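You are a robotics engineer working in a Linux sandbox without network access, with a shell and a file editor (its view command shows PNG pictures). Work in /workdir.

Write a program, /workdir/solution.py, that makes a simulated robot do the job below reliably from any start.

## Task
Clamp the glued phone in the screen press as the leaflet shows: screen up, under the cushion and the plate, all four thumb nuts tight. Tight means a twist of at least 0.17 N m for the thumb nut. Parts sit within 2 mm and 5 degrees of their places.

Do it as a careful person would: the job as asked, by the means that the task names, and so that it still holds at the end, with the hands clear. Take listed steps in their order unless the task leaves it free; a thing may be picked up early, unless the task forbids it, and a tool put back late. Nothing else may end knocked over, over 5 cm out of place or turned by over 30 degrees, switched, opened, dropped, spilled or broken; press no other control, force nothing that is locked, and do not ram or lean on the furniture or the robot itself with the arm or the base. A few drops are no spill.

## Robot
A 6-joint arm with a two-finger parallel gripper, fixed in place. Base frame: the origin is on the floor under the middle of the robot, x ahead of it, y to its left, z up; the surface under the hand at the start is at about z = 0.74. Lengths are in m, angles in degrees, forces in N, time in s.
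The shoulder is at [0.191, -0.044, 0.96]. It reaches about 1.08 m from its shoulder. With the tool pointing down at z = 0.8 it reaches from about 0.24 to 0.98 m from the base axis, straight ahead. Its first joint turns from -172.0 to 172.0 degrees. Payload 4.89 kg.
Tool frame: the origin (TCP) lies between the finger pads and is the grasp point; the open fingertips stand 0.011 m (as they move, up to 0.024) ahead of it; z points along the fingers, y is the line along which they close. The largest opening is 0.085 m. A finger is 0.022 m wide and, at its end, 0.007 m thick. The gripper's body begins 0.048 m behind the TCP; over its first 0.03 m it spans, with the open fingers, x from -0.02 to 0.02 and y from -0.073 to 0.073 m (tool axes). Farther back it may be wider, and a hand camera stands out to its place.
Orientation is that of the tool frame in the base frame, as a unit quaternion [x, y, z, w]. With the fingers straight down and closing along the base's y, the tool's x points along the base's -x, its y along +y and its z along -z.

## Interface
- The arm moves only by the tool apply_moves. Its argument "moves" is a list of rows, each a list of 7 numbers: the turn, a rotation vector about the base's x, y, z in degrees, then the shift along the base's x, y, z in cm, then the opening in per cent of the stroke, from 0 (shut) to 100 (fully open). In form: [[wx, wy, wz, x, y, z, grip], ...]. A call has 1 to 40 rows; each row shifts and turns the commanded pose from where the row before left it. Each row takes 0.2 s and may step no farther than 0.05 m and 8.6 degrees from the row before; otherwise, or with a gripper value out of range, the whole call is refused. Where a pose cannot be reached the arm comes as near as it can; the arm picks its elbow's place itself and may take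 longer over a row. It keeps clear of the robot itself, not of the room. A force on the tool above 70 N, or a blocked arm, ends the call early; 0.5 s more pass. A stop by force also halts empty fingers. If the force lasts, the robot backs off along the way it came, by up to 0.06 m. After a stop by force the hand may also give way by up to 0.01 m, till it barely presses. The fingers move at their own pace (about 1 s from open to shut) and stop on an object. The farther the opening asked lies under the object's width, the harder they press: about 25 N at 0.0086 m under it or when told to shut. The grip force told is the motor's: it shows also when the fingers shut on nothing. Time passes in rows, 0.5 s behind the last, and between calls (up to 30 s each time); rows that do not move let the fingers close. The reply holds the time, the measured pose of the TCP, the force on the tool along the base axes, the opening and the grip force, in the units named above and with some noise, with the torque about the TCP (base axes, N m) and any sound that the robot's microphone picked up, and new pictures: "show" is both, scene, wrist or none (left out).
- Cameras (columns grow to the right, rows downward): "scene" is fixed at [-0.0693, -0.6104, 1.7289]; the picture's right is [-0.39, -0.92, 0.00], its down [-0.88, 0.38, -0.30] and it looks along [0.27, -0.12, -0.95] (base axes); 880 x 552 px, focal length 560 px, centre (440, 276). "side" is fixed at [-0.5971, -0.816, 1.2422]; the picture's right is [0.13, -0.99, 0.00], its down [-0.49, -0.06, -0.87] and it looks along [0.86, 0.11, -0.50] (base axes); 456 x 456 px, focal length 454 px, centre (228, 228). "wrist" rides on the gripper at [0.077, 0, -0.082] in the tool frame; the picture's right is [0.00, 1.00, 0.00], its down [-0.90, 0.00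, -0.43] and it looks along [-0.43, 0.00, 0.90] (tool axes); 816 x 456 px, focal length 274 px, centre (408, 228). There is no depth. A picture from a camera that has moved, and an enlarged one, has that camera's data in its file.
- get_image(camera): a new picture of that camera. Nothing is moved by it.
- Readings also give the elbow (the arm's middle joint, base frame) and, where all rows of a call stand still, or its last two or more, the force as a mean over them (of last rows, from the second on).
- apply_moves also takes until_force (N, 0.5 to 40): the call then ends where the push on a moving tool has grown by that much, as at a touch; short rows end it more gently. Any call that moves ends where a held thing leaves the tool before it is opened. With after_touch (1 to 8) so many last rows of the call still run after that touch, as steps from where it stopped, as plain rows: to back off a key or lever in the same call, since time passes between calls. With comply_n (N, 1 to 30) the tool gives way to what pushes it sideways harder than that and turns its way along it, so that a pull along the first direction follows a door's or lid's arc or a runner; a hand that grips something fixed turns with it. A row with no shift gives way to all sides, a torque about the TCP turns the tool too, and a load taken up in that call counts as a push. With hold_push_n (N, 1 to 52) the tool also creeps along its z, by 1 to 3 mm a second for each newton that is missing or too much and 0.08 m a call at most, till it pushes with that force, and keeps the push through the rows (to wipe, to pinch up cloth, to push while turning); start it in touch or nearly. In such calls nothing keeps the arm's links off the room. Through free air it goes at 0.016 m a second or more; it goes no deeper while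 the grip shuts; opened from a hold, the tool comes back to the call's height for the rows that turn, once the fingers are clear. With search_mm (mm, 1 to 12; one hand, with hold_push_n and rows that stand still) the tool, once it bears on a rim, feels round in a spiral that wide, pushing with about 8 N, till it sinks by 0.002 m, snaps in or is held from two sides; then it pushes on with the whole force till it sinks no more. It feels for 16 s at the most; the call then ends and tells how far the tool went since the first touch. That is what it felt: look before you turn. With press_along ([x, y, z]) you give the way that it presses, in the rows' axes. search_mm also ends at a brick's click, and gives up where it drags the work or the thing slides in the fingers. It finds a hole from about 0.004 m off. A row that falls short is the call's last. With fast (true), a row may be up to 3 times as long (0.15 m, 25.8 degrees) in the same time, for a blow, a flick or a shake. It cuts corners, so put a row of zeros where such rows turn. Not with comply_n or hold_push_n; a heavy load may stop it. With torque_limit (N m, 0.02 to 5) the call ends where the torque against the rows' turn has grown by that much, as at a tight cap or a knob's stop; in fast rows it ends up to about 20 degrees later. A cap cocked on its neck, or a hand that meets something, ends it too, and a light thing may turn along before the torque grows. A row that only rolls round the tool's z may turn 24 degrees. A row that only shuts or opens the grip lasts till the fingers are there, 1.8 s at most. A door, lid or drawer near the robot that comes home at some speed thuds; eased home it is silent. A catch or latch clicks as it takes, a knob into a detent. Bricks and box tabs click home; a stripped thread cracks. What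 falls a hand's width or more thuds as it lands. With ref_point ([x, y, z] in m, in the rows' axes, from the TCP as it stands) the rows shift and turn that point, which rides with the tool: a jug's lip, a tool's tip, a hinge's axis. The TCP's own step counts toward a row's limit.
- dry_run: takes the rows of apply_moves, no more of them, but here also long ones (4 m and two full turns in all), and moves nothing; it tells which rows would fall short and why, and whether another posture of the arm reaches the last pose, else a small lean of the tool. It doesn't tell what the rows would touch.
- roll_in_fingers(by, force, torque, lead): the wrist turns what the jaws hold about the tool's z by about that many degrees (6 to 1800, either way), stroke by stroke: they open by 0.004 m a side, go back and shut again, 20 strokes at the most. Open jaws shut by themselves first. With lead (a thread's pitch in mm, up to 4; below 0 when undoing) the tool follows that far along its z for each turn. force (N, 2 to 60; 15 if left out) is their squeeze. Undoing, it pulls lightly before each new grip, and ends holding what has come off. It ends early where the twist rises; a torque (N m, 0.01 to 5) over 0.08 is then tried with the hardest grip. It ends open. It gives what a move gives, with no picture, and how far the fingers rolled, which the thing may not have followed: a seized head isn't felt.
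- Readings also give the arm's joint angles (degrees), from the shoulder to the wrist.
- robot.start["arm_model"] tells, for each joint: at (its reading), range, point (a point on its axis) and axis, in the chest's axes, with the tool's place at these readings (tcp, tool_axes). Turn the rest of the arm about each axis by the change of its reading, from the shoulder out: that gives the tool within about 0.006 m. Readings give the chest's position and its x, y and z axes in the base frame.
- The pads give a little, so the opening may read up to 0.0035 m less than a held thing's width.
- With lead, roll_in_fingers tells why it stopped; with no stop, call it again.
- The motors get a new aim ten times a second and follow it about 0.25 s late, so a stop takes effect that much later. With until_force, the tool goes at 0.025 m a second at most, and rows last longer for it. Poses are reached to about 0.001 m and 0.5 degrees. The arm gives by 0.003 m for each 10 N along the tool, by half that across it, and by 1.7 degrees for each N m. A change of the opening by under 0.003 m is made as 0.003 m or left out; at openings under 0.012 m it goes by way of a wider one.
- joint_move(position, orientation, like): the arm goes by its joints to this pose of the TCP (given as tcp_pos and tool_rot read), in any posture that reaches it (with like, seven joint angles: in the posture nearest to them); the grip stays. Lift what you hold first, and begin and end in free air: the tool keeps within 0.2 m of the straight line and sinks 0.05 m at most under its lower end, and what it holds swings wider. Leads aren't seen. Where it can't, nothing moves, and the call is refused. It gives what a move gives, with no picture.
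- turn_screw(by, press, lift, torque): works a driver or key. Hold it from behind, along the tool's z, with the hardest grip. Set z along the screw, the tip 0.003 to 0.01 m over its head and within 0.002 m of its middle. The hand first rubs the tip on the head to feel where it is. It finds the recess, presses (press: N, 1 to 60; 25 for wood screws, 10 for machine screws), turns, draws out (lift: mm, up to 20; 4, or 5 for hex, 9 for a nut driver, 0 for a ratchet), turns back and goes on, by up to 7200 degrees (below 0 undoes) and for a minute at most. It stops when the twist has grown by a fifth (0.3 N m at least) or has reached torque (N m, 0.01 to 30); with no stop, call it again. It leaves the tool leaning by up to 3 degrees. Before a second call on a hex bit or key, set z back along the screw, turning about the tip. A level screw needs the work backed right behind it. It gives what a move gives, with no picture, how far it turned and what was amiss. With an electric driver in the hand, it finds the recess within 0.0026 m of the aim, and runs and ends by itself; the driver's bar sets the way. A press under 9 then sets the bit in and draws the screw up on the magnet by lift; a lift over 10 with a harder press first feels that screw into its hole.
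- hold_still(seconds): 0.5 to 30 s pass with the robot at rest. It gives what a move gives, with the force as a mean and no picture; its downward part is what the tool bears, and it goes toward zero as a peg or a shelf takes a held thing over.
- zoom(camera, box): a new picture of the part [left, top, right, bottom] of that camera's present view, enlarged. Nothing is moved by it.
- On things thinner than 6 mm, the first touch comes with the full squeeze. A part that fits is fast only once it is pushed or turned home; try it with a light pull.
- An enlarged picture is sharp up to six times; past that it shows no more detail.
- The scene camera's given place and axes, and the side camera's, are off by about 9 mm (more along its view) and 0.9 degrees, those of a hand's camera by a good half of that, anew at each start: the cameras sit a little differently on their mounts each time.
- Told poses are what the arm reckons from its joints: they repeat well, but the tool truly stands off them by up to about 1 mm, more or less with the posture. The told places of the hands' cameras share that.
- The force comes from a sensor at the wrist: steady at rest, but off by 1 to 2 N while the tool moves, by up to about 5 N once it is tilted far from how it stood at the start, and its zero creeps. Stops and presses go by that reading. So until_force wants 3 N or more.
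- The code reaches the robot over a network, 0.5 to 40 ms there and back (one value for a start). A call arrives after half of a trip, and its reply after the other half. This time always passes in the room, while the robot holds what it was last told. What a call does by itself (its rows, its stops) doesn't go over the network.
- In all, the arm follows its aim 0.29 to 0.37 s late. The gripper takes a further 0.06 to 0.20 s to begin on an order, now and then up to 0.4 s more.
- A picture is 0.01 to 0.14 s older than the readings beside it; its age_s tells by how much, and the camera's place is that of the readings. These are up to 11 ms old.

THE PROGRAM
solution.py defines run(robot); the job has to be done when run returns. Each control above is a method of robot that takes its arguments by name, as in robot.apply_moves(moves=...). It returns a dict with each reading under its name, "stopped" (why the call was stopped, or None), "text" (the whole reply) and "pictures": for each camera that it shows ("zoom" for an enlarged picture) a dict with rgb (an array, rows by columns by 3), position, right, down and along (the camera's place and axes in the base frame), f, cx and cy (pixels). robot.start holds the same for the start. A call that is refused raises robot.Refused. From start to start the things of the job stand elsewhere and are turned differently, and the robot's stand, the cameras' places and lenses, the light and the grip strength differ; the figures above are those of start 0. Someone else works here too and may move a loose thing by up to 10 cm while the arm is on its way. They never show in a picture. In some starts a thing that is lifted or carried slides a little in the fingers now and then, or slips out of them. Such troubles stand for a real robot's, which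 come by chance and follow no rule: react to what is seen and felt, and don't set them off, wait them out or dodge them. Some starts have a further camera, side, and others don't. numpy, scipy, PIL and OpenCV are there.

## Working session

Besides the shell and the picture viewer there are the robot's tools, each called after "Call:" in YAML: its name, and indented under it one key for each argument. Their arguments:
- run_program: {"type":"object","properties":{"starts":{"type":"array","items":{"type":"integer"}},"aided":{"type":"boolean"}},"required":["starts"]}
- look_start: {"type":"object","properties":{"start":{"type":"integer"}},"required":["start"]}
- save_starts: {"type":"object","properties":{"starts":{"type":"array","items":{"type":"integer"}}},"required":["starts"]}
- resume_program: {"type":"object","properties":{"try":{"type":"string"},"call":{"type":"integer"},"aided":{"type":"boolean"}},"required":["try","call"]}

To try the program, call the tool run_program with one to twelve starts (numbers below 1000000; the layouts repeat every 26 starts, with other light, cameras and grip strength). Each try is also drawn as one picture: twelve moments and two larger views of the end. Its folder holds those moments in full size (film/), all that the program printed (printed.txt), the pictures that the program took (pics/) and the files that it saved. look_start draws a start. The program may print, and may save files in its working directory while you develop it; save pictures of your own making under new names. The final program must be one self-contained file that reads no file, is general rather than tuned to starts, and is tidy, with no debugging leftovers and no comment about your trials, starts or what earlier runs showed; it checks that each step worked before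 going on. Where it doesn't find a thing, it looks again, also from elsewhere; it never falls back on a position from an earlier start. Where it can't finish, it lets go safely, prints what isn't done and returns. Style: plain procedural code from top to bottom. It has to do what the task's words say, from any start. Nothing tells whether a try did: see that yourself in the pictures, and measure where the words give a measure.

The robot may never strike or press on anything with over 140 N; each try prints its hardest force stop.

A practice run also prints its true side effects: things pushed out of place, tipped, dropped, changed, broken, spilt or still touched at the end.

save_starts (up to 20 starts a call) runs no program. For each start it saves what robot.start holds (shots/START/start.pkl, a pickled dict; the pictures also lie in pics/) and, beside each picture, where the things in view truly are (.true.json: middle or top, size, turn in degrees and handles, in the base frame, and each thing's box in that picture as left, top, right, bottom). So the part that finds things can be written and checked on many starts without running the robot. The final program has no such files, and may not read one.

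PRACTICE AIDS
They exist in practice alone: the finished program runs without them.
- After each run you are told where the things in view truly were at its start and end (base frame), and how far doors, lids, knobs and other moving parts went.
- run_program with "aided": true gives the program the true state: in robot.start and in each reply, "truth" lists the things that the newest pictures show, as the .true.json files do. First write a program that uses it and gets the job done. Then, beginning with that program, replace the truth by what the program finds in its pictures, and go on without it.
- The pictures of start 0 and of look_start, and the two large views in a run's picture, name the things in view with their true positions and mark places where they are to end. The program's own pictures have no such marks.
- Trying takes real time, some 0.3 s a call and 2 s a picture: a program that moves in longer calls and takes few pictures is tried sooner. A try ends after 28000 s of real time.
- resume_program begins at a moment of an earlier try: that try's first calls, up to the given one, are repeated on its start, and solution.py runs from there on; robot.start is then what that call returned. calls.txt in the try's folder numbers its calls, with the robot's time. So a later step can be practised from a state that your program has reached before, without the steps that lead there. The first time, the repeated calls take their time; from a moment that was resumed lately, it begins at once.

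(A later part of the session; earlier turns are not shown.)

```bash
cd /workdir && cat src/p2.py
```

```text
# ------------------------------------------------------------------- pictures

def picture_from(data):
    axes = np.stack([data["right"], data["down"], data["along"]], 1).astype(float)
    return {"rgb": data["rgb"].astype(np.float32), "size": np.array(data["rgb"].shape[1::-1]),
            "f": data["f"], "centre": np.array([data["cx"], data["cy"]]),
            "pose": (np.array(data["position"], float), Rotation.from_matrix(axes).as_matrix())}


def scene_picture():
    picture = picture_from(state["robot"].get_image(camera="scene")["pictures"]["scene"])
    picture["pose"] = shifted(picture["pose"], state["scene_error"])
    picture["arm"] = arm_for(tool_pose())[3]
    return picture


def camera_at(tool):
    """The hand camera as it truly stands with the tool at this pose."""
    return dict(state["lens"], tool=tool, opening=state["reading"]["gripper_width"],
                pose=nudged(compose(tool, state["mount"]), state["mount_error"]))


def wrist_picture(points=None):
    """A picture from the hand, enlarged so that it just holds the points if any are given."""
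    if points is None:
        data = state["robot"].get_image(camera="wrist")["pictures"]["wrist"]
    else:
        size = state["lens"]["size"]
        pixels = np.clip(project(camera_at(tool_pose()), np.array(points))[0], 0, size)
        half = size * np.clip(np.max((np.ptp(pixels, axis=0) + 30) / size), 1 / 5, 1) / 2
        middle = np.clip((pixels.min(0) + pixels.max(0)) / 2, half, size - half)
        box = [int(round(value)) for value in (*(middle - half), *(middle + half))]
        data = state["robot"].zoom(camera="wrist", box=box)["pictures"]["zoom"]
    picture = picture_from(data)
    camera = camera_at(compose(picture["pose"], invert(state["mount"])))
    return dict(picture, tool=camera["tool"], opening=camera["opening"], pose=camera["pose"])


def project(picture, points):
    """Pixel places and depths of points."""
    local = (points - picture["pose"][0]) @ picture["pose"][1]
    depth = np.maximum(local[..., 2], 1e-3)
    return picture["centre"] + picture["f"] * local[..., :2] / depth[..., None], depth


def in_view(picture, points):
    """Which points lie in the picture and are not hidden by the robot or by what it holds."""
    pixels, _ = project(picture, points)
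    seen = np.all((pixels > 3) & (pixels < picture["size"] - 3), -1)
    eye = picture["pose"][0]
    rays = points - eye
    for centre, radius in picture.get("arm", []):
        seen &= np.linalg.norm(np.cross(rays, centre - eye), axis=-1) > \
            (radius + 0.025) * np.linalg.norm(rays, axis=-1)
    if "tool" in picture:
        position, axes = picture["tool"]
        start, way = (eye - position) @ axes, rays @ axes
        gap, tip = picture["opening"] / 2, finger_length(picture["opening"])
        for x in (0.011, 0.0, -0.011):
            share = (x - start[0]) / np.minimum(way[..., 0], -1e-6)
            y, z = np.abs(start[1] + share * way[..., 1]), start[2] + share * way[..., 2]
            outer = gap + np.interp(z, [-0.04, -0.015, 0.008, tip], [0.075, 0.035, 0.016, 0.010])
            finger = (z < tip + 0.002) & (y > gap - 0.0005) & (y < outer)
            seen &= (share > 1) | ~(finger | (z < -0.036))
    if "held" in picture:
        kind, (position, axes) = picture["held"]
        start, way = (eye - position) @ axes, rays @ axes
        for z in (0.0, 0.01):
            spot = start[:2] + way[..., :2] * ((z - start[2]) / way[..., 2:])
            seen &= np.any(np.abs(spot) > np.array(SIZE[kind][:2]) + 0.002, -1)
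    return seen


# ----------------------------------------------------- finding parts by colour

def ramp(value, zero, one):
    return np.clip((value - zero) / (one - zero), 0, 1).astype(np.float32)


def colour_layers(picture):
    """How well each pixel fits each material. Colours are taken relative to the green bench."""
    if "layers" not in picture:
        level = np.log(cv2.GaussianBlur(picture["rgb"], (0, 0), 1.0) + 12)
        red, blue, light = level[..., 0] - level[..., 1], level[..., 2] - level[..., 1], level[..., 1]
        bench = (red + blue < -0.2) & (red < -0.05) & (blue < -0.06) & (blue > -0.4) & (light > np.log(50))
        if not bench.any():
            bench[:] = True
        red, blue, light = (part - np.median(part[bench]) for part in (red, blue, light))

        def near(r, b, full, none):
            return ramp(np.hypot(red - r, blue - b), none, full)

        grey = ramp(red + blue, 0.14, 0.22) * near(0.17, 0.21, 0.25, 0.35)
        white = near(0.2, 0.16, 0.09, 0.13) * ramp(light, -0.25, -0.1)
        glare = near(0.22, -0.2, 0.32, 0.45) * ramp(red, 0.08, 0.14) * ramp(light, 0.15, 0.3) * (1 - 0.25 * white)
        picture["layers"] = {
            "bench": near(0.0, -0.005, 0.06, 0.10) * ramp(light, -1.3, -1.0),
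            "glass": np.maximum(near(0.03, 0.125, 0.06, 0.10) * ramp(light, -0.7, -0.5), 0.8 * white),
            "white": white,
            "dark": grey * ramp(light, -0.15, -0.35),
            "blue": near(-0.54, 0.52, 0.3, 0.45),
            "orange": near(0.68, -0.72, 0.22, 0.32),
            "brass": np.maximum(near(0.37, -0.62, 0.22, 0.32), glare),
            "yellow": ramp(red - blue, 0.35, 0.7),
            "tinted": ramp(red - blue, 0.04, 0.10) * ramp(red, 0.12, 0.2)}
    return picture["layers"]


def top_view(picture, middle, half, cell, height):
    """Grid points on a level plane, which of them are seen, and a function that maps a layer on them."""
    steps = np.arange(-half, half + cell / 2, cell)
    x, y = np.meshgrid(middle[0] + steps, middle[1] + steps)
    points = np.stack([x, y, np.full_like(x, state["bench"] + height)], -1)
    pixels = np.clip(project(picture, points)[0] - 0.5, -9, 9999).astype(np.float32)
    eye = picture["pose"][0]
    seen = in_view(picture, points) & (np.hypot(x - eye[0], y - eye[1]) < 1.5 * (eye[2] - points[..., 2]))
    return points, seen, lambda layer: cv2.remap(layer, pixels, None, cv2.INTER_LINEAR) * seen


def pattern_for(kind, layers):
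    """A part's look from above: the height to view it at, and bands (layer, inner, outer half size)."""
    def around(own):
        return np.maximum(layers["bench"], 0.62 * (1 - np.maximum(own, layers["white"])))

    if kind == "nut":
        return 0.011, [(layers["brass"], (0.003, 0.003), (0.0115, 0.0115)),
                       (around(np.maximum(layers["brass"], layers["orange"])), (0.017, 0.017), (0.026, 0.026))]
    if kind == "plate":
        return 0.02, [(layers["dark"], (0, 0), (0.028, 0.009)),
                      (np.maximum(layers["glass"], 0.6 * (1 - layers["dark"])), (0.033, 0.014), (0.07, 0.042))]
    if kind == "base":
        core = layers[("blue", "dark", "orange", "tinted")[min(len(state["done"]), 3)]]
        return 0.02, [(np.minimum(1.2 * core, 1), (0, 0), (0.066, 0.028)),
                      (1 - layers["bench"], (0.074, 0.036), (0.088, 0.054)),
                      (around(layers["dark"]), (0.096, 0.062), (0.11, 0.076))]
    own = layers["dark" if kind == "phone" else "orange"]
    return 0.007, [(own, (0, 0), (0.067, 0.0285)), (around(own), (0.071, 0.033), (0.082, 0.044))]


def sightings(picture, kind, middle, half, lift=0.0):
    """Places near middle where the picture shows such a part so far over the bench, as (score, pose)."""
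    cell = 0.002 if half < 0.3 else 0.003
    height, bands = pattern_for(kind, colour_layers(picture))
    points, seen, mapped = top_view(picture, middle, half + SIZE[kind][0], cell, height + lift)
    views = [mapped(layer) for layer, _, _ in bands]
    reach = int(np.hypot(*bands[-1][2]) / cell) + 1
    x, y = np.meshgrid(*[np.arange(-reach, reach + 1) * cell] * 2)
    best, best_yaw = np.zeros(seen.shape, np.float32), np.zeros(seen.shape)
    for yaw in [0] if kind == "nut" else range(0, 180, 5):
        c, s, _ = direction(yaw)
        u, v = (np.hypot(x, y),) * 2 if kind == "nut" else (np.abs(c * x + s * y), np.abs(c * y - s * x))
        score = 1.0
        for view, (_, inner, outer) in zip(views, bands):
            band = (u < outer[0]) & (v < outer[1]) & ((u >= inner[0]) | (v >= inner[1]))
            kernel = (band / band.sum()).astype(np.float32)
            mean, share = (cv2.filter2D(image, -1, kernel, borderType=cv2.BORDER_CONSTANT)
                           for image in (view, seen.astype(np.float32)))
            score = score * mean / np.maximum(share, 0.75)
        best_yaw[score > best] = yaw
        best = np.maximum(best, score)
    found = []
    while best.max() > 0.42 and len(found) < 12:
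        peak = np.unravel_index(best.argmax(), best.shape)
        if on_open_bench(points[peak]):
            found.append((best[peak], lying(points[peak], best_yaw[peak], lift)))
        best[apart(points.transpose(2, 0, 1), points[peak]) < 1.5 * SIZE[kind][0]] = 0
    return found


def match_on_rim(picture, guess):
    """The pose of a nut that stands on its rim near the guess, and how well its outline agrees, from 0 to 1."""
    cell, eye, middle = 0.0004, picture["pose"][0], guess[0] + RIM * guess[1][:, 2]
    points, _, mapped = top_view(picture, middle, 0.03, cell, middle[2] - state["bench"])
    yellow, results = mapped(colour_layers(picture)["yellow"]), []
    for heading in range(0, 360, 4):
        pose, drawn = tipped(lying(middle, heading, lift_of("nut", guess)), 90), np.zeros_like(yellow)
        for radius, ends in ((0.0123, (0.0053, 0.0147)), (0.0075, (0.0, 0.005))):
            ring = np.array([radius * direction(angle) + z * UP for angle in range(0, 360, 15) for z in ends])
            rays = pose[0] + ring @ pose[1].T - eye
            cells = (eye + rays * (middle[2] - eye[2]) / rays[:, 2:] - points[0, 0])[:, :2] / cell
            cv2.fillConvexPoly(drawn, cv2.convexHull(np.round(cells).astype(np.int32)), 1.0)
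        errors = cv2.matchTemplate(yellow, drawn[25:-25, 25:-25], cv2.TM_SQDIFF) / drawn.sum()
        row, column = np.unravel_index(errors.argmin(), errors.shape)
        results.append((shifted(pose, cell * np.array([column - 25, row - 25, 0])), 1 - 3 * errors.min()))
    return max(results, key=lambda result: result[1])


def shows_screen(picture, pose):
    """Whether a phone at this pose shows a blank screen, unlike other devices of its size."""
    x, y = np.meshgrid(*[np.linspace(-0.85, 0.85, 20) * half for half in SIZE["phone"][:2]])
    points = pose[0] + np.stack([x, y, np.full_like(x, SIZE["phone"][2])], -1) @ pose[1].T
    columns, rows = project(picture, points[in_view(picture, points)])[0].astype(int).T
    colour = sum(colour_layers(picture)[name][rows, columns] for name in ("blue", "bench", "orange"))
    return colour.sum() < 0.08 * len(colour)


def on_open_bench(point):
    """Within the bench's outline and not where a leaflet's drawings appear."""
    for foot, along, length, facing in state["boards"]:
        behind, offset = (foot - point) @ facing, (point - foot) @ along
        if behind > 0.005 and -0.3 * behind < offset < length + 0.3 * behind:
            return False
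    return cv2.pointPolygonTest(state["outline"], (float(point[0]), float(point[1])), False) > 0


def scene_middle(picture):
    eye, axes = picture["pose"]
    return eye + axes[:, 2] * (state["bench"] - eye[2]) / axes[2, 2]


def longest_run(points, cell):
    """The longest unbroken straight run among the points: their indices in order, and its direction."""
    run, way = [], None
    for angle in range(180):
        along, across = points @ direction(angle), points @ direction(angle + 90)
        counts, levels = np.histogram(across, np.arange(across.min(), across.max() + 3 * cell, cell))
        line = np.flatnonzero(np.abs(across - levels[np.argmax(counts[1:] + counts[:-1]) + 1]) < 1.3 * cell)
        line = line[np.argsort(along[line])]
        piece = max(np.split(line, np.flatnonzero(np.diff(along[line]) > 0.06) + 1), key=len)
        if len(piece) > len(run):
            run, way = piece, direction(angle)
    return run, way


def survey_bench(picture):
    """Notes the bench's outline and the foot lines of the leaflet boards that face the work."""
    cell, middle, layers = 0.004, scene_middle(picture), colour_layers(picture)
    points, seen, mapped = top_view(picture, middle, 0.8, cell, 0.0)
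    bench = cv2.morphologyEx((mapped(layers["bench"]) > 0.5).astype(np.uint8), cv2.MORPH_OPEN, np.ones((5, 5)))
    _, labels, stats, _ = cv2.connectedComponentsWithStats(bench)
    bench = (stats[labels, cv2.CC_STAT_AREA] * cell ** 2 > 0.02) & (bench > 0)
    if not bench.any():
        raise Mishap("the scene camera doesn't show the bench")
    state["outline"] = cv2.convexHull(points[bench][:, :2].astype(np.float32))
    white = cv2.morphologyEx((mapped(layers["white"]) > 0.5).astype(np.uint8), cv2.MORPH_CLOSE, np.ones((5, 5)))
    border = (white > cv2.erode(white, np.ones((3, 3)))) & (cv2.dilate(bench.astype(np.uint8), np.ones((9, 9))) > 0)
    left, boards = points[border], []
    while len(left) > 25:
        run, along = longest_run(left, cell)
        if len(run) < 22:
            break
        foot, facing = left[run[0]], np.cross(UP, along)
        length = (left[run[-1]] - foot) @ along
        foot = foot + facing * np.mean((left[run] - foot) @ facing)
        u, v = np.meshgrid(np.linspace(0.1, 0.9, 20) * length, np.linspace(0.01, 0.16, 16))

        def behind(image, way):
            cells = (foot + u[..., None] * along - v[..., None] * way - points[0, 0]) / cell
            return map_coordinates(image.astype(float), [cells[..., 1], cells[..., 0]], order=0).sum()

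        if behind(bench, facing) > behind(bench, -facing):
            facing = -facing
        in_line = not boards or (facing @ boards[0][3] > 0.85 and (foot - boards[0][0]) @ boards[0][3] < 0.17)
        if in_line and behind(white, facing) > 0.3 * behind(seen, facing):
            boards.append((foot - 0.01 * along, along, length + 0.02, facing))
        left = np.delete(left, run, 0)
    state["boards"] = boards


def note_clutter(picture):
    """Updates the map of what covers the bench."""
    _, seen, mapped = top_view(picture, state["middle"], 0.7, 0.005, 0.0)
    state["clutter"][seen] = mapped(1 - colour_layers(picture)["bench"])[seen]


def clutter_at(points):
    cells = (np.asarray(points)[..., :2] - state["middle"][:2] + 0.7) / 0.005
    return ramp(map_coordinates(state["clutter"], [cells[..., 1], cells[..., 0]], order=1, cval=1.0), 0.4, 0.8)


# ------------------------------------------------------ fitting parts by edges

# Weights on red, green and blue, and on their logarithms, whose differences shadows don't change.
DARK, GREY, BLACK = (0, -1, 0, 0, 0, 0), (0, 0, 0, 1, -2, 1), (0, -0.3, 0, 0.5, -1.2, 0.5)
BLUE, NOT_BLUE = (-0.7, 0, 0.7, 0, 0, 0), (0.3, -0.3, -0.7, 0, 0, 0)
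BRASS, NOT_BRASS = (0.88, 0, -0.45, 0, 0, 0), (-0.88, 0, 0.45, 0, 0, 0)
YELLOW = (0.3, 0, -0.15, 0.35, 0.35, -0.7)
ORANGE, GLASS, STEEL = (0.7, -0.35, -0.35, 0, 0, 0), (0, -0.5, 1.3, 0, 0, 0), (1, 0, -0.3, 0, 0, 0)


def rim(half_x, half_y, radius, low, top, colour, keep=None, gap=0.003):
    """Samples round a rounded block, one a row: x, y, outward normal, low and top height, and
    the colour weights that fall on leaving the block. A low of nan leaves out the near side."""
    rows = []
    for quarter in range(4):
        out, along = direction(90 * quarter)[:2], direction(90 * quarter + 90)[:2]
        depth, length = (half_x, half_y) if quarter % 2 == 0 else (half_y, half_x)
        for offset in np.arange(-(length - radius) + gap / 2, length - radius, gap):
            rows.append([*(depth * out + offset * along), *out])
        count = int(np.pi / 2 * radius / gap)
        for angle in (np.arange(count) + 0.5) * 90 / max(count, 1):
            normal = direction(90 * quarter + angle)[:2]
            rows.append([*((depth - radius) * out + (length - radius) * along + radius * normal), *normal])
    return np.array([[*row, low, top, *colour] for row in rows if keep is None or keep(*row[:2])])


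SLAB = rim(0.0897, 0.0557, 0.006, 0.0113, 0.0131, GREY)
HANDLE = rim(0.0279, 0.0089, 0.004, 0.008, 0.0313, DARK, gap=0.002)
BORE = rim(0.00315, 0.00315, 0.00315, 0.015, 0.015, NOT_BRASS, gap=0.0008)
EDGES = {
    "base": np.vstack([SLAB, rim(0.0741, 0.0351, 0.002, 0.016, 0.017, BLUE,
                                 keep=lambda x, y: abs(x) < 0.04 or abs(y) < 0.007)]),
    "phone": rim(0.0677, 0.029, 0.006, 0.001, 0.0095, BLACK),
    "cushion": rim(0.0678, 0.0293, 0.006, 0.0005, 0.0088, ORANGE),
    "plate": np.vstack([HANDLE, rim(0.0859, 0.0557, 0.001, np.nan, 0.008, GLASS, gap=0.004)]),
    "nut": np.vstack([BORE, rim(0.01175, 0.01175, 0.01175, np.nan, 0.0147, BRASS, gap=0.0015)])}
# The outline of a loose nut that stands upright, and of one that lies on its top.
LOOSE_NUT = [np.vstack([BORE, rim(0.0122, 0.0122, 0.0122, low, low + 0.009, YELLOW, gap=0.0015)])
             for low in (0.0055, 0.0005)]
STUD = rim(0.003, 0.003, 0.003, STUD_TOP - 0.002, STUD_TOP - 0.002, STEEL, gap=0.0008)
# The parts as they show in the press, and the press as it shows with 0 to 3 parts in it.
SEATED = dict(EDGES, phone=rim(0.0677, 0.029, 0.006, 0.001, 0.0095, NOT_BLUE))
PRESS = [EDGES["base"], SLAB, SLAB, EDGES["plate"] + SEAT["plate"] * np.isin(range(12), (4, 5))]

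# How far a fit may stray along and about the part's axes (metres and radians).
ON_BENCH = np.array([0.02, 0.02, 1e-5, 1e-5, 1e-5, 0.2])
LEVEL = np.array([0.02, 0.02, 0.02, 1e-5, 1e-5, 0.2])
ANYWHERE = np.array([0.02, 0.02, 0.02, 0.15, 0.15, 0.2])
IN_HAND = np.array([0.006, 0.001, 0.002, 0.01, 0.1, 0.02])
NUT_IN_HAND = np.array([0.006, 0.001, 0.002, 0.003, 0.006, 1e-5])
NEAR_SEAT = np.array([0.005, 0.005, 0.003, 0.02, 0.02, 0.1])
ON_STUD = np.array([0.01, 0.01, 0.0003, 1e-5, 1e-5, 1e-5])


def mark_edges(picture, edges, pose, reach):
    """Looks across each visible edge sample, up to reach, for the step in colour.
    Gives the samples (part's axes), the pixels found, the way across, which were found
    and which lie on the part's ends."""
    eye = compose(invert(pose), picture["pose"])[0]
    near_side = np.sum((eye[:2] - edges[:, :2]) * edges[:, 2:4], 1) > 0
    samples = np.column_stack([edges[:, :2], np.where(near_side, edges[:, 4], edges[:, 5])])
    use = np.isfinite(samples[:, 2])
    use[use] = in_view(picture, pose[0] + samples[use] @ pose[1].T)
    edges, samples = edges[use], samples[use]
    ends = np.abs(edges[:, 2]) > np.abs(edges[:, 3])
    if len(samples) < 6:
        return samples, samples[:, :2], samples[:, :2], np.zeros_like(ends), ends
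    points = pose[0] + samples @ pose[1].T
    pixels, depth = project(picture, points)
    along = project(picture, points + 1e-4 * (edges[:, [3, 2]] * [-1, 1]) @ pose[1][:, :2].T)[0] - pixels
    along /= np.linalg.norm(along, axis=1, keepdims=True)
    across = along[:, ::-1] * [-1, 1]
    span = np.clip(reach * picture["f"] / depth, 1.5, 80)
    steps = np.arange(-np.ceil(span.max()) - 4, np.ceil(span.max()) + 4.1, 0.5)
    grid = pixels[:, None, None] + steps[None, :, None, None] * across[:, None, None] + \
        np.arange(-3, 4)[None, None, :, None] * along[:, None, None]
    colours = cv2.remap(picture["rgb"], (grid.reshape(len(grid), -1, 2) - 0.5).astype(np.float32), None,
                        cv2.INTER_LINEAR, borderMode=cv2.BORDER_REPLICATE)
    colours = colours.reshape(*grid.shape[:3], 3).mean(2)
    profile = np.einsum("nsc,nc->ns", np.dstack([colours, 100 * np.log(colours + 12)]), edges[:, 6:])
    fall = -2 * gaussian_filter1d(profile, 2.0, axis=1, order=1)
    peaks = (fall >= np.roll(fall, 1, 1)) & (fall > np.roll(fall, -1, 1)) & (np.abs(steps) <= span[:, None])
    rating = np.where(peaks & (fall > 1.8), np.sqrt(np.abs(fall)) * (1 - 0.5 * (steps / span[:, None]) ** 2), 0)
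    rows, best = np.arange(len(rating)), np.clip(rating.argmax(1), 1, len(steps) - 2)
    before, top, after = (fall[rows, best + k] for k in (-1, 0, 1))
    offset = steps[best] + 0.25 * np.clip((after - before) / np.maximum(2 * top - before - after, 1e-6), -1, 1)
    return samples, pixels + offset[:, None] * across, across, rating.max(1) > 0, ends


def edge_misfit(picture, pose, marks):
    """How far, in metres, each edge that was found lies from where the pose puts it."""
    samples, pixels, across, found, _ = marks
    expected, depth = project(picture, pose[0] + samples[found] @ pose[1].T)
    return np.sum((expected - pixels[found]) * across[found], 1) * depth / picture["f"]


def solve(misfit, values, slack, scale, trust=30):
    """Robust least squares. The values keep near zero within slack; the misfits count as trust readings."""
    for _ in range(5):
        errors = misfit(values)
        slopes = np.stack([(misfit(values + 1e-6 * unit) - errors) / 1e-6 for unit in np.eye(len(values))], 1)
        weights = trust / max(len(errors), 1) / 0.0003 ** 2 / (1 + (errors / scale) ** 2) ** 2
        values = values - np.linalg.solve(slopes.T * weights @ slopes + np.diag(slack ** -2),
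                                          slopes.T * weights @ errors + values / slack ** 2)
    return values


def fit(picture, edges, guess, slack, reach):
    """Fits the edges to the picture from a guess that is right to within reach.
    Gives the pose and the share of the visible edges that agree with it; ends count as much as sides."""
    change = np.zeros(6)
    while True:
        marks = mark_edges(picture, edges, nudged(guess, change), reach)
        if marks[3].sum() < 6:
            return guess, 0.0
        change = solve(lambda values: edge_misfit(picture, nudged(guess, values), marks), change, slack, reach / 2)
        if reach < 0.001:
            break
        reach *= 0.6
    pose = nudged(guess, change)
    grain = np.linalg.norm(pose[0] - picture["pose"][0]) / picture["f"]
    agree, ends = marks[3].copy(), marks[4]
    agree[marks[3]] = np.abs(edge_misfit(picture, pose, marks)) < 0.0003 + 0.4 * grain
    return pose, np.sqrt(np.prod([agree[group].sum() / max(group.sum(), 6) for group in (ends, ~ends)]))


def fit_around(picture, edges, guess, slack, reach):
    """Like fit, but as long as little agrees it also starts from places round the guess."""
    best = fit(picture, edges, guess, slack, reach)
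    for angle in (0, 180, 90, 270, 45, 225, 135, 315):
        if best[1] < 0.75:
            other = fit(picture, edges, shifted(guess, 1.5 * reach * direction(yaw_of(guess) + angle)), slack, reach)
            best = other if other[1] > best[1] + 0.05 else best
    return best
```

```bash
cd /workdir && cat src/p3.py
```

```text
# --------------------------------------------------------------------- motion

STILL = [np.zeros(6)] * 2


def send(rows, **options):
    """Runs rows of a turn and a shift. Gives why the arm stopped early, if it did."""
    grip = float(np.clip(100 * state["opening"] / STROKE, 0, 100))
    for first in range(0, len(rows), 40):
        moves = [[*map(float, row[:3]), *map(float, 100 * row[3:]), grip] for row in rows[first:first + 40]]
        state["reading"] = state["robot"].apply_moves(moves=moves, **options)
        if state["held"] and not holds(state["held"][0]):
            kind, state["held"] = state["held"][0], None
            note_stray(kind, lying(tool_pose()[0], yaw_of(tool_pose())))
            raise Mishap(f"the {kind} slipped out of the fingers")
        if state["reading"]["stopped"]:
            break
    return state["reading"]["stopped"]


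def note_stray(kind, pose):
    """Notes that a part lies near a pose, perhaps aslant or on top of something."""
    state["strayed"].add(kind)
    state["seen"][kind].insert(0, pose)


def holds(kind):
    return state["reading"]["gripper_width"] > GRIP_WIDTH[kind] - 0.006


def set_opening(opening):
    state["opening"] = opening
    send(STILL[:1])


def rows_through(poses):
    poses = [tool_pose(), *poses]
    return [np.r_[rotation_between(a[1], b[1]), b[0] - a[0]] for a, b in zip(poses, poses[1:])]


def route(end, pace, bulge=np.zeros(3)):
    """Poses from here to the end, a row apart. The heading turns the way that the last joint allows."""
    start = tool_pose()
    leans = [tipping(-UP, pose[1][:, 2]) for pose in (start, end)]
    headings = [bearing(turned(-lean) @ pose[1][:, 0]) for lean, pose in zip(leans, (start, end))]
    swing, roll = arm_for(end)[:2]
    turn = headings[1] - headings[0]
    turn += 360 * round((wrap(swing - joints()[0]) - (roll - joints()[6]) - turn) / 360)
    length = np.linalg.norm(end[0] - start[0]) + np.pi * np.linalg.norm(bulge)
    count = int(max(length / pace, (abs(turn) + np.linalg.norm(leans[1] - leans[0])) / 8)) + 1
    return [(start[0] + share * (end[0] - start[0]) + np.sin(np.pi * share) * bulge,
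             turned(leans[0] + share * (leans[1] - leans[0])) @ tool_axes(headings[0] + share * turn))
            for share in np.arange(1, count + 1) / count]


def go(end):
    """Moves through free air to a pose, round the boards if need be, and comes to rest there."""
    pace = 0.03 if state["held"] else 0.045
    room = min(0.015, clearance(tool_pose()), clearance(end)) - 0.003
    for bulge in (0.0, 0.04, 0.08, 0.13, 0.2):
        poses = route(end, pace, bulge * inward((end[0] + tool_pose()[0]) / 2))
        if min(map(clearance, poses)) > room:
            break
    for _ in range(3):
        stopped = send(rows_through(poses) + STILL)
        if stopped:
            raise Mishap(f"the arm was stopped: {stopped}")
        here = tool_pose()
        if np.linalg.norm(here[0] - end[0]) < 0.002 and np.linalg.norm(rotation_between(here[1], end[1])) < 2:
            return
        poses = route(end, pace)
    raise Mishap("the arm doesn't reach a pose")


def rise():
    if height_of(tool_pose()) < TRAVEL - 0.004:
        send(rows_through(route(above(tool_pose()), 0.015 if state["held"] else 0.03)))


def travel(end):
    rise()
    go(end)


def feel_towards(end, step, force=4.0):
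    """Moves slowly to a pose. Tells whether the hand met something on the way."""
    return bool(send(rows_through(route(end, step)), until_force=force))


def swing_to(swing):
    """Draws the hand in, high over the bench, and turns the first joint to this angle."""
    if height_of(tool_pose()) < 0.19:
        travel(drawn_in(at_height(tool_pose()[0], 0.2), np.clip(joints()[6], -ROLL_LIMIT, ROLL_LIMIT)))
    stations = [[joints()[0], *TUCKED, joints()[6]]]
    if joints()[1] < -45:
        # An arm that is bent over backwards has room to unfold only when it points ahead.
        stations = [[0.0, *joints()[1:]], [0.0, *TUCKED, 0.0]]
    for end in [*stations, [max(swing, -85.0), *TUCKED, 0.0]]:
        start = joints()
        count = int(np.max(np.abs(end - start)[:6]) / 35) + 1
        for angles in np.linspace(start, end, count + 1)[1:]:
            position, axes = pose_at(angles)
            state["reading"] = state["robot"].joint_move(
                position=position.tolist(), orientation=Rotation.from_matrix(axes).as_quat().tolist(),
                like=angles.tolist())


# -------------------------------------------------------------------- looking

def edges_of(kind):
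    return PRESS[len(state["done"])] if kind == "base" else EDGES[kind]


def measure(picture, kind, guess, reach):
    """The pose of a part that lies near the guess, and the share of its edges that agree.
    It keeps the guess's height and tilt unless the picture plainly tells otherwise."""
    edges, loose, flip = edges_of(kind), ANYWHERE, (np.zeros(3), np.eye(3))
    if kind == "nut":
        if on_rim(guess):
            return match_on_rim(picture, guess)
        edges, loose = LOOSE_NUT[0], LEVEL
        if tilt_of(guess) > 90:
            edges, flip = LOOSE_NUT[1], (SIZE["nut"][2] * UP, turned([0, 180, 0]))
    guess = compose(guess, flip)
    flat, share = fit_around(picture, edges, guess, ON_BENCH, reach)
    pose = flat
    for start in (guess, flat) if kind == "base" or kind in state["strayed"] else ():
        if share < 0.75:
            free, free_share = fit(picture, edges, start, loose, reach)
            # The press is first seen before the camera is calibrated, so it may seem sunk.
            if free_share > share + 0.15 and lift_of(kind, free) > (-0.03 if kind == "base" else -0.01):
                aslant = np.linalg.norm(tipping(flat[1][:, 2], free[1][:, 2])) > 3
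                raised = max(height_of(free), height_of(flat)) > 0.003
                pose, share = free if aslant or raised or kind == "base" else flat, free_share
    return compose(pose, flip), share


def measure_nut(guess):
    """Like measure, in an enlarged picture and for a nut that may also lie on its top or its rim."""
    picture, pose, share = wrist_picture(corners("nut", guess)), guess, 0.0
    for tilt, doubt in ((0, 1.0), (180, 0.85), (90, 0.65)):
        if share < doubt:
            posture = tipped(lying(guess[0], 0.0, lift_of("nut", guess)), tilt)
            pose, share = max((pose, share), measure(picture, "nut", posture, 0.004), key=lambda result: result[1])
    on_stud = any(apart(pose[0], stud_place(index)) < 0.012 for index in range(4) if state["heights"][index])
    return pose, 0.0 if on_stud else share


def spot(picture, kind, near):
    """The pose of a part of this kind that a picture from the hand shows near a pose, or None."""
    best, best_share = None, 0.55
    for lift in (0.0, 0.017, 0.03, 0.044) if kind in state["strayed"] else (0.0,):
        found = sorted(sightings(picture, kind, near[0], 0.14, lift),
                       key=lambda item: 2 * apart(item[1][0], near[0]) - item[0])
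        for guess in [pose for _, pose in found[:4]] + [near] * (lift == 0):
            pose, share = measure_nut(guess) if kind == "nut" else measure(picture, kind, guess, 0.009)
            if share > best_share and (kind != "phone" or shows_screen(picture, pose)):
                best, best_share = pose, share
                if share > (0.66 if abs(lift_of(kind, pose)) < 0.003 and lift == 0 else 0.9):
                    return best
    return best


def views_of(kind, pose):
    """Workable tool poses over the part, or as near as can be, that let the hand camera see it; the best first."""
    points = np.array(corners(kind, pose))
    for back in np.arange(0, 0.4, 0.02):
        point = at_height(pose[0] + back * inward(pose[0]), TRAVEL + back / 3)
        turns = (0, 180) if back == 0 and kind != "nut" else range(0, 360, 30)
        views = [view for view in ((point, tool_axes(yaw_of(pose) + turn)) for turn in turns) if workable(view)]
        if views:
            return sorted(views, key=lambda view: effort(view) - 2 * in_view(camera_at(view), points).mean())
    return []


def look_from(view, points=None):
    """A picture from the open hand at this pose."""
    rise()
    state["opening"] = STROKE
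    go(view)
    return wrist_picture(points)


def scan_scene(picture, kinds):
    note_clutter(picture)
    for kind in kinds:
        found = sightings(picture, kind, state["middle"], 0.5)
        state["seen"][kind] = [pose for score, pose in found if score > 0.7 * found[0][0]][:6]


def places_to_look(kind):
    """Where the part was seen last, then where the scene camera shows it as the arm
    moves aside, then where the hand camera shows it from high over the bench."""
    aside = [bearing(state["middle"] - state["hub"]) - 18 + turn for turn in (45, -45)]
    for swing in [None, joints()[0], *aside]:
        if swing in aside:
            if not clear_of_wall(pose_at([swing, *TUCKED, 0.0])):
                continue
            swing_to(swing)
        if swing is not None:
            scan_scene(scene_picture(), [kind])
        while state["seen"][kind]:
            yield state["seen"][kind].pop(0)
    for angle in range(0, 360, 72):
        travel(drawn_in(at_height(state["middle"] + 0.2 * direction(angle), 0.2), 0.0))
        for _, pose in sightings(wrist_picture(), kind, tool_pose()[0], 0.29)[:2]:
            yield pose


def clear_of_wall(pose):
    """The wall runs behind the boards."""
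    return all((centre - foot) @ facing > radius - 0.15
               for foot, _, _, facing in state["boards"][:1] for centre, radius in arm_for(pose)[3])


def find(kind):
    """Brings the empty hand over such a part and gives the part's pose."""
    tried = []
    for guess in places_to_look(kind):
        views = [view for view in views_of(kind, guess) if not any(
            apart(guess[0], place) < 0.04 and abs(wrap(yaw_of(view) - heading)) < 100 for place, heading in tried)]
        if not views:
            continue
        tried.append((guess[0], yaw_of(views[0])))
        picture = look_from(views[0])
        note_clutter(picture)
        pose = spot(picture, kind, guess)
        if pose:
            state["seen"][kind] = [other for other in state["seen"][kind] if apart(other[0], pose[0]) > 0.022]
            state["seen"][kind].insert(0, pose)
            return pose
    raise Mishap(f"the {kind} can't be found")


def note_base(pose):
    """Keeps the press's pose, with its studs numbered as before."""
    yaw = yaw_of(pose)
    if state["base"] and abs(wrap(yaw - yaw_of(state["base"]))) > 90:
        yaw += 180
    state["base"] = lying(pose[0], yaw)
    state["seen"]["base"] = [state["base"]]


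def view_press(other_side=False):
    """A picture of the place where the press was seen last."""
    views = views_of("base", state["base"])
    if not views:
        raise Mishap("the press is out of reach")
    return look_from(views[-1 if other_side else 0], corners("base", state["base"]))


def look_at_press():
    """Measures the press from above with the empty hand, wherever it now stands."""
    for _ in range(3):
        pose, share = fit_around(view_press(), edges_of("base"), state["base"], ON_BENCH, 0.006)
        if share > (0.35 if apart(pose[0], state["base"][0]) < 0.002 else 0.6):
            return note_base(pose)
        note_base(find("base"))
    raise Mishap("the press can't be measured")


def calibrate():
    """Finds how the hand camera truly sits, the bench's height and the press's pose, from
    four views of the press and a light touch on its pad."""
    first_guess = state["seen"]["base"][:1]
    note_base(find("base"))
    views = []
    for roll, offset, height in ((0, (0, 0), 0.14), (120, (-0.02, 0.05), 0.1),
                                 (-30, (-0.02, -0.05), 0.1), (-120, (0, 0), 0.1)):
        middle = with_roll(at_height(state["base"][0], height), roll)
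        travel(drawn_in(middle[0] + middle[1][:, :2] @ offset, roll))
        picture = wrist_picture(corners("base", state["base"]))
        pose, share = fit_around(picture, EDGES["base"], state["base"], ANYWHERE, 0.009)
        if share < 0.5:
            raise Mishap("the press isn't where it was seen")
        views.append((picture, mark_edges(picture, EDGES["base"], pose, 0.001)))
    solve_mount(views)
    for guess in first_guess:
        if apart(guess[0], state["base"][0]) < 0.03:
            state["scene_error"] = state["scene_error"] + state["base"][0] - guess[0]
    touch = drawn_in(at_height(state["base"][0], TRAVEL), joints()[6])
    if apart(touch[0], state["base"][0]) < 0.015:
        state["opening"] = 0.0
        go(touch)
        pad = SEAT["phone"] + finger_length(0.0)
        go((at_height(touch[0], pad + 0.04), touch[1]))
        if feel_towards((at_height(touch[0], pad + 0.008), touch[1]), 0.003) or \
                not feel_towards((at_height(touch[0], pad - 0.008), touch[1]), 0.001):
            raise Mishap("the press's pad isn't at the height where it was seen")
        send(STILL)
        state["bench"] = tool_pose()[0][2] - pad + 0.0003 * state["reading"]["contact_force"][2]
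        solve_mount(views)


def solve_mount(views):
    """Fits the camera's seat and the press's pose to all the views at once."""
    base = lying(state["base"][0], yaw_of(state["base"]))

    def base_for(values):
        return nudged(base, np.r_[values[6:8], 0, 0, 0, values[8]])

    def misfits(values):
        return [edge_misfit(dict(picture, pose=nudged(compose(picture["tool"], state["mount"]), values[:6])),
                            base_for(values), marks) for picture, marks in views]

    values = np.zeros(9)
    for scale in (0.01, 0.002, 0.0006):
        values = solve(lambda trial: np.concatenate(misfits(trial)), values,
                       np.array([0.004] * 3 + [0.009] * 3 + [0.02, 0.02, 0.1]), scale, trust=120)
    if max(np.median(np.abs(errors)) for errors in misfits(values)) > 0.0007:
        raise Mishap("the views of the press don't agree")
    state["mount_error"] = values[:6]
    note_base(base_for(values))
```

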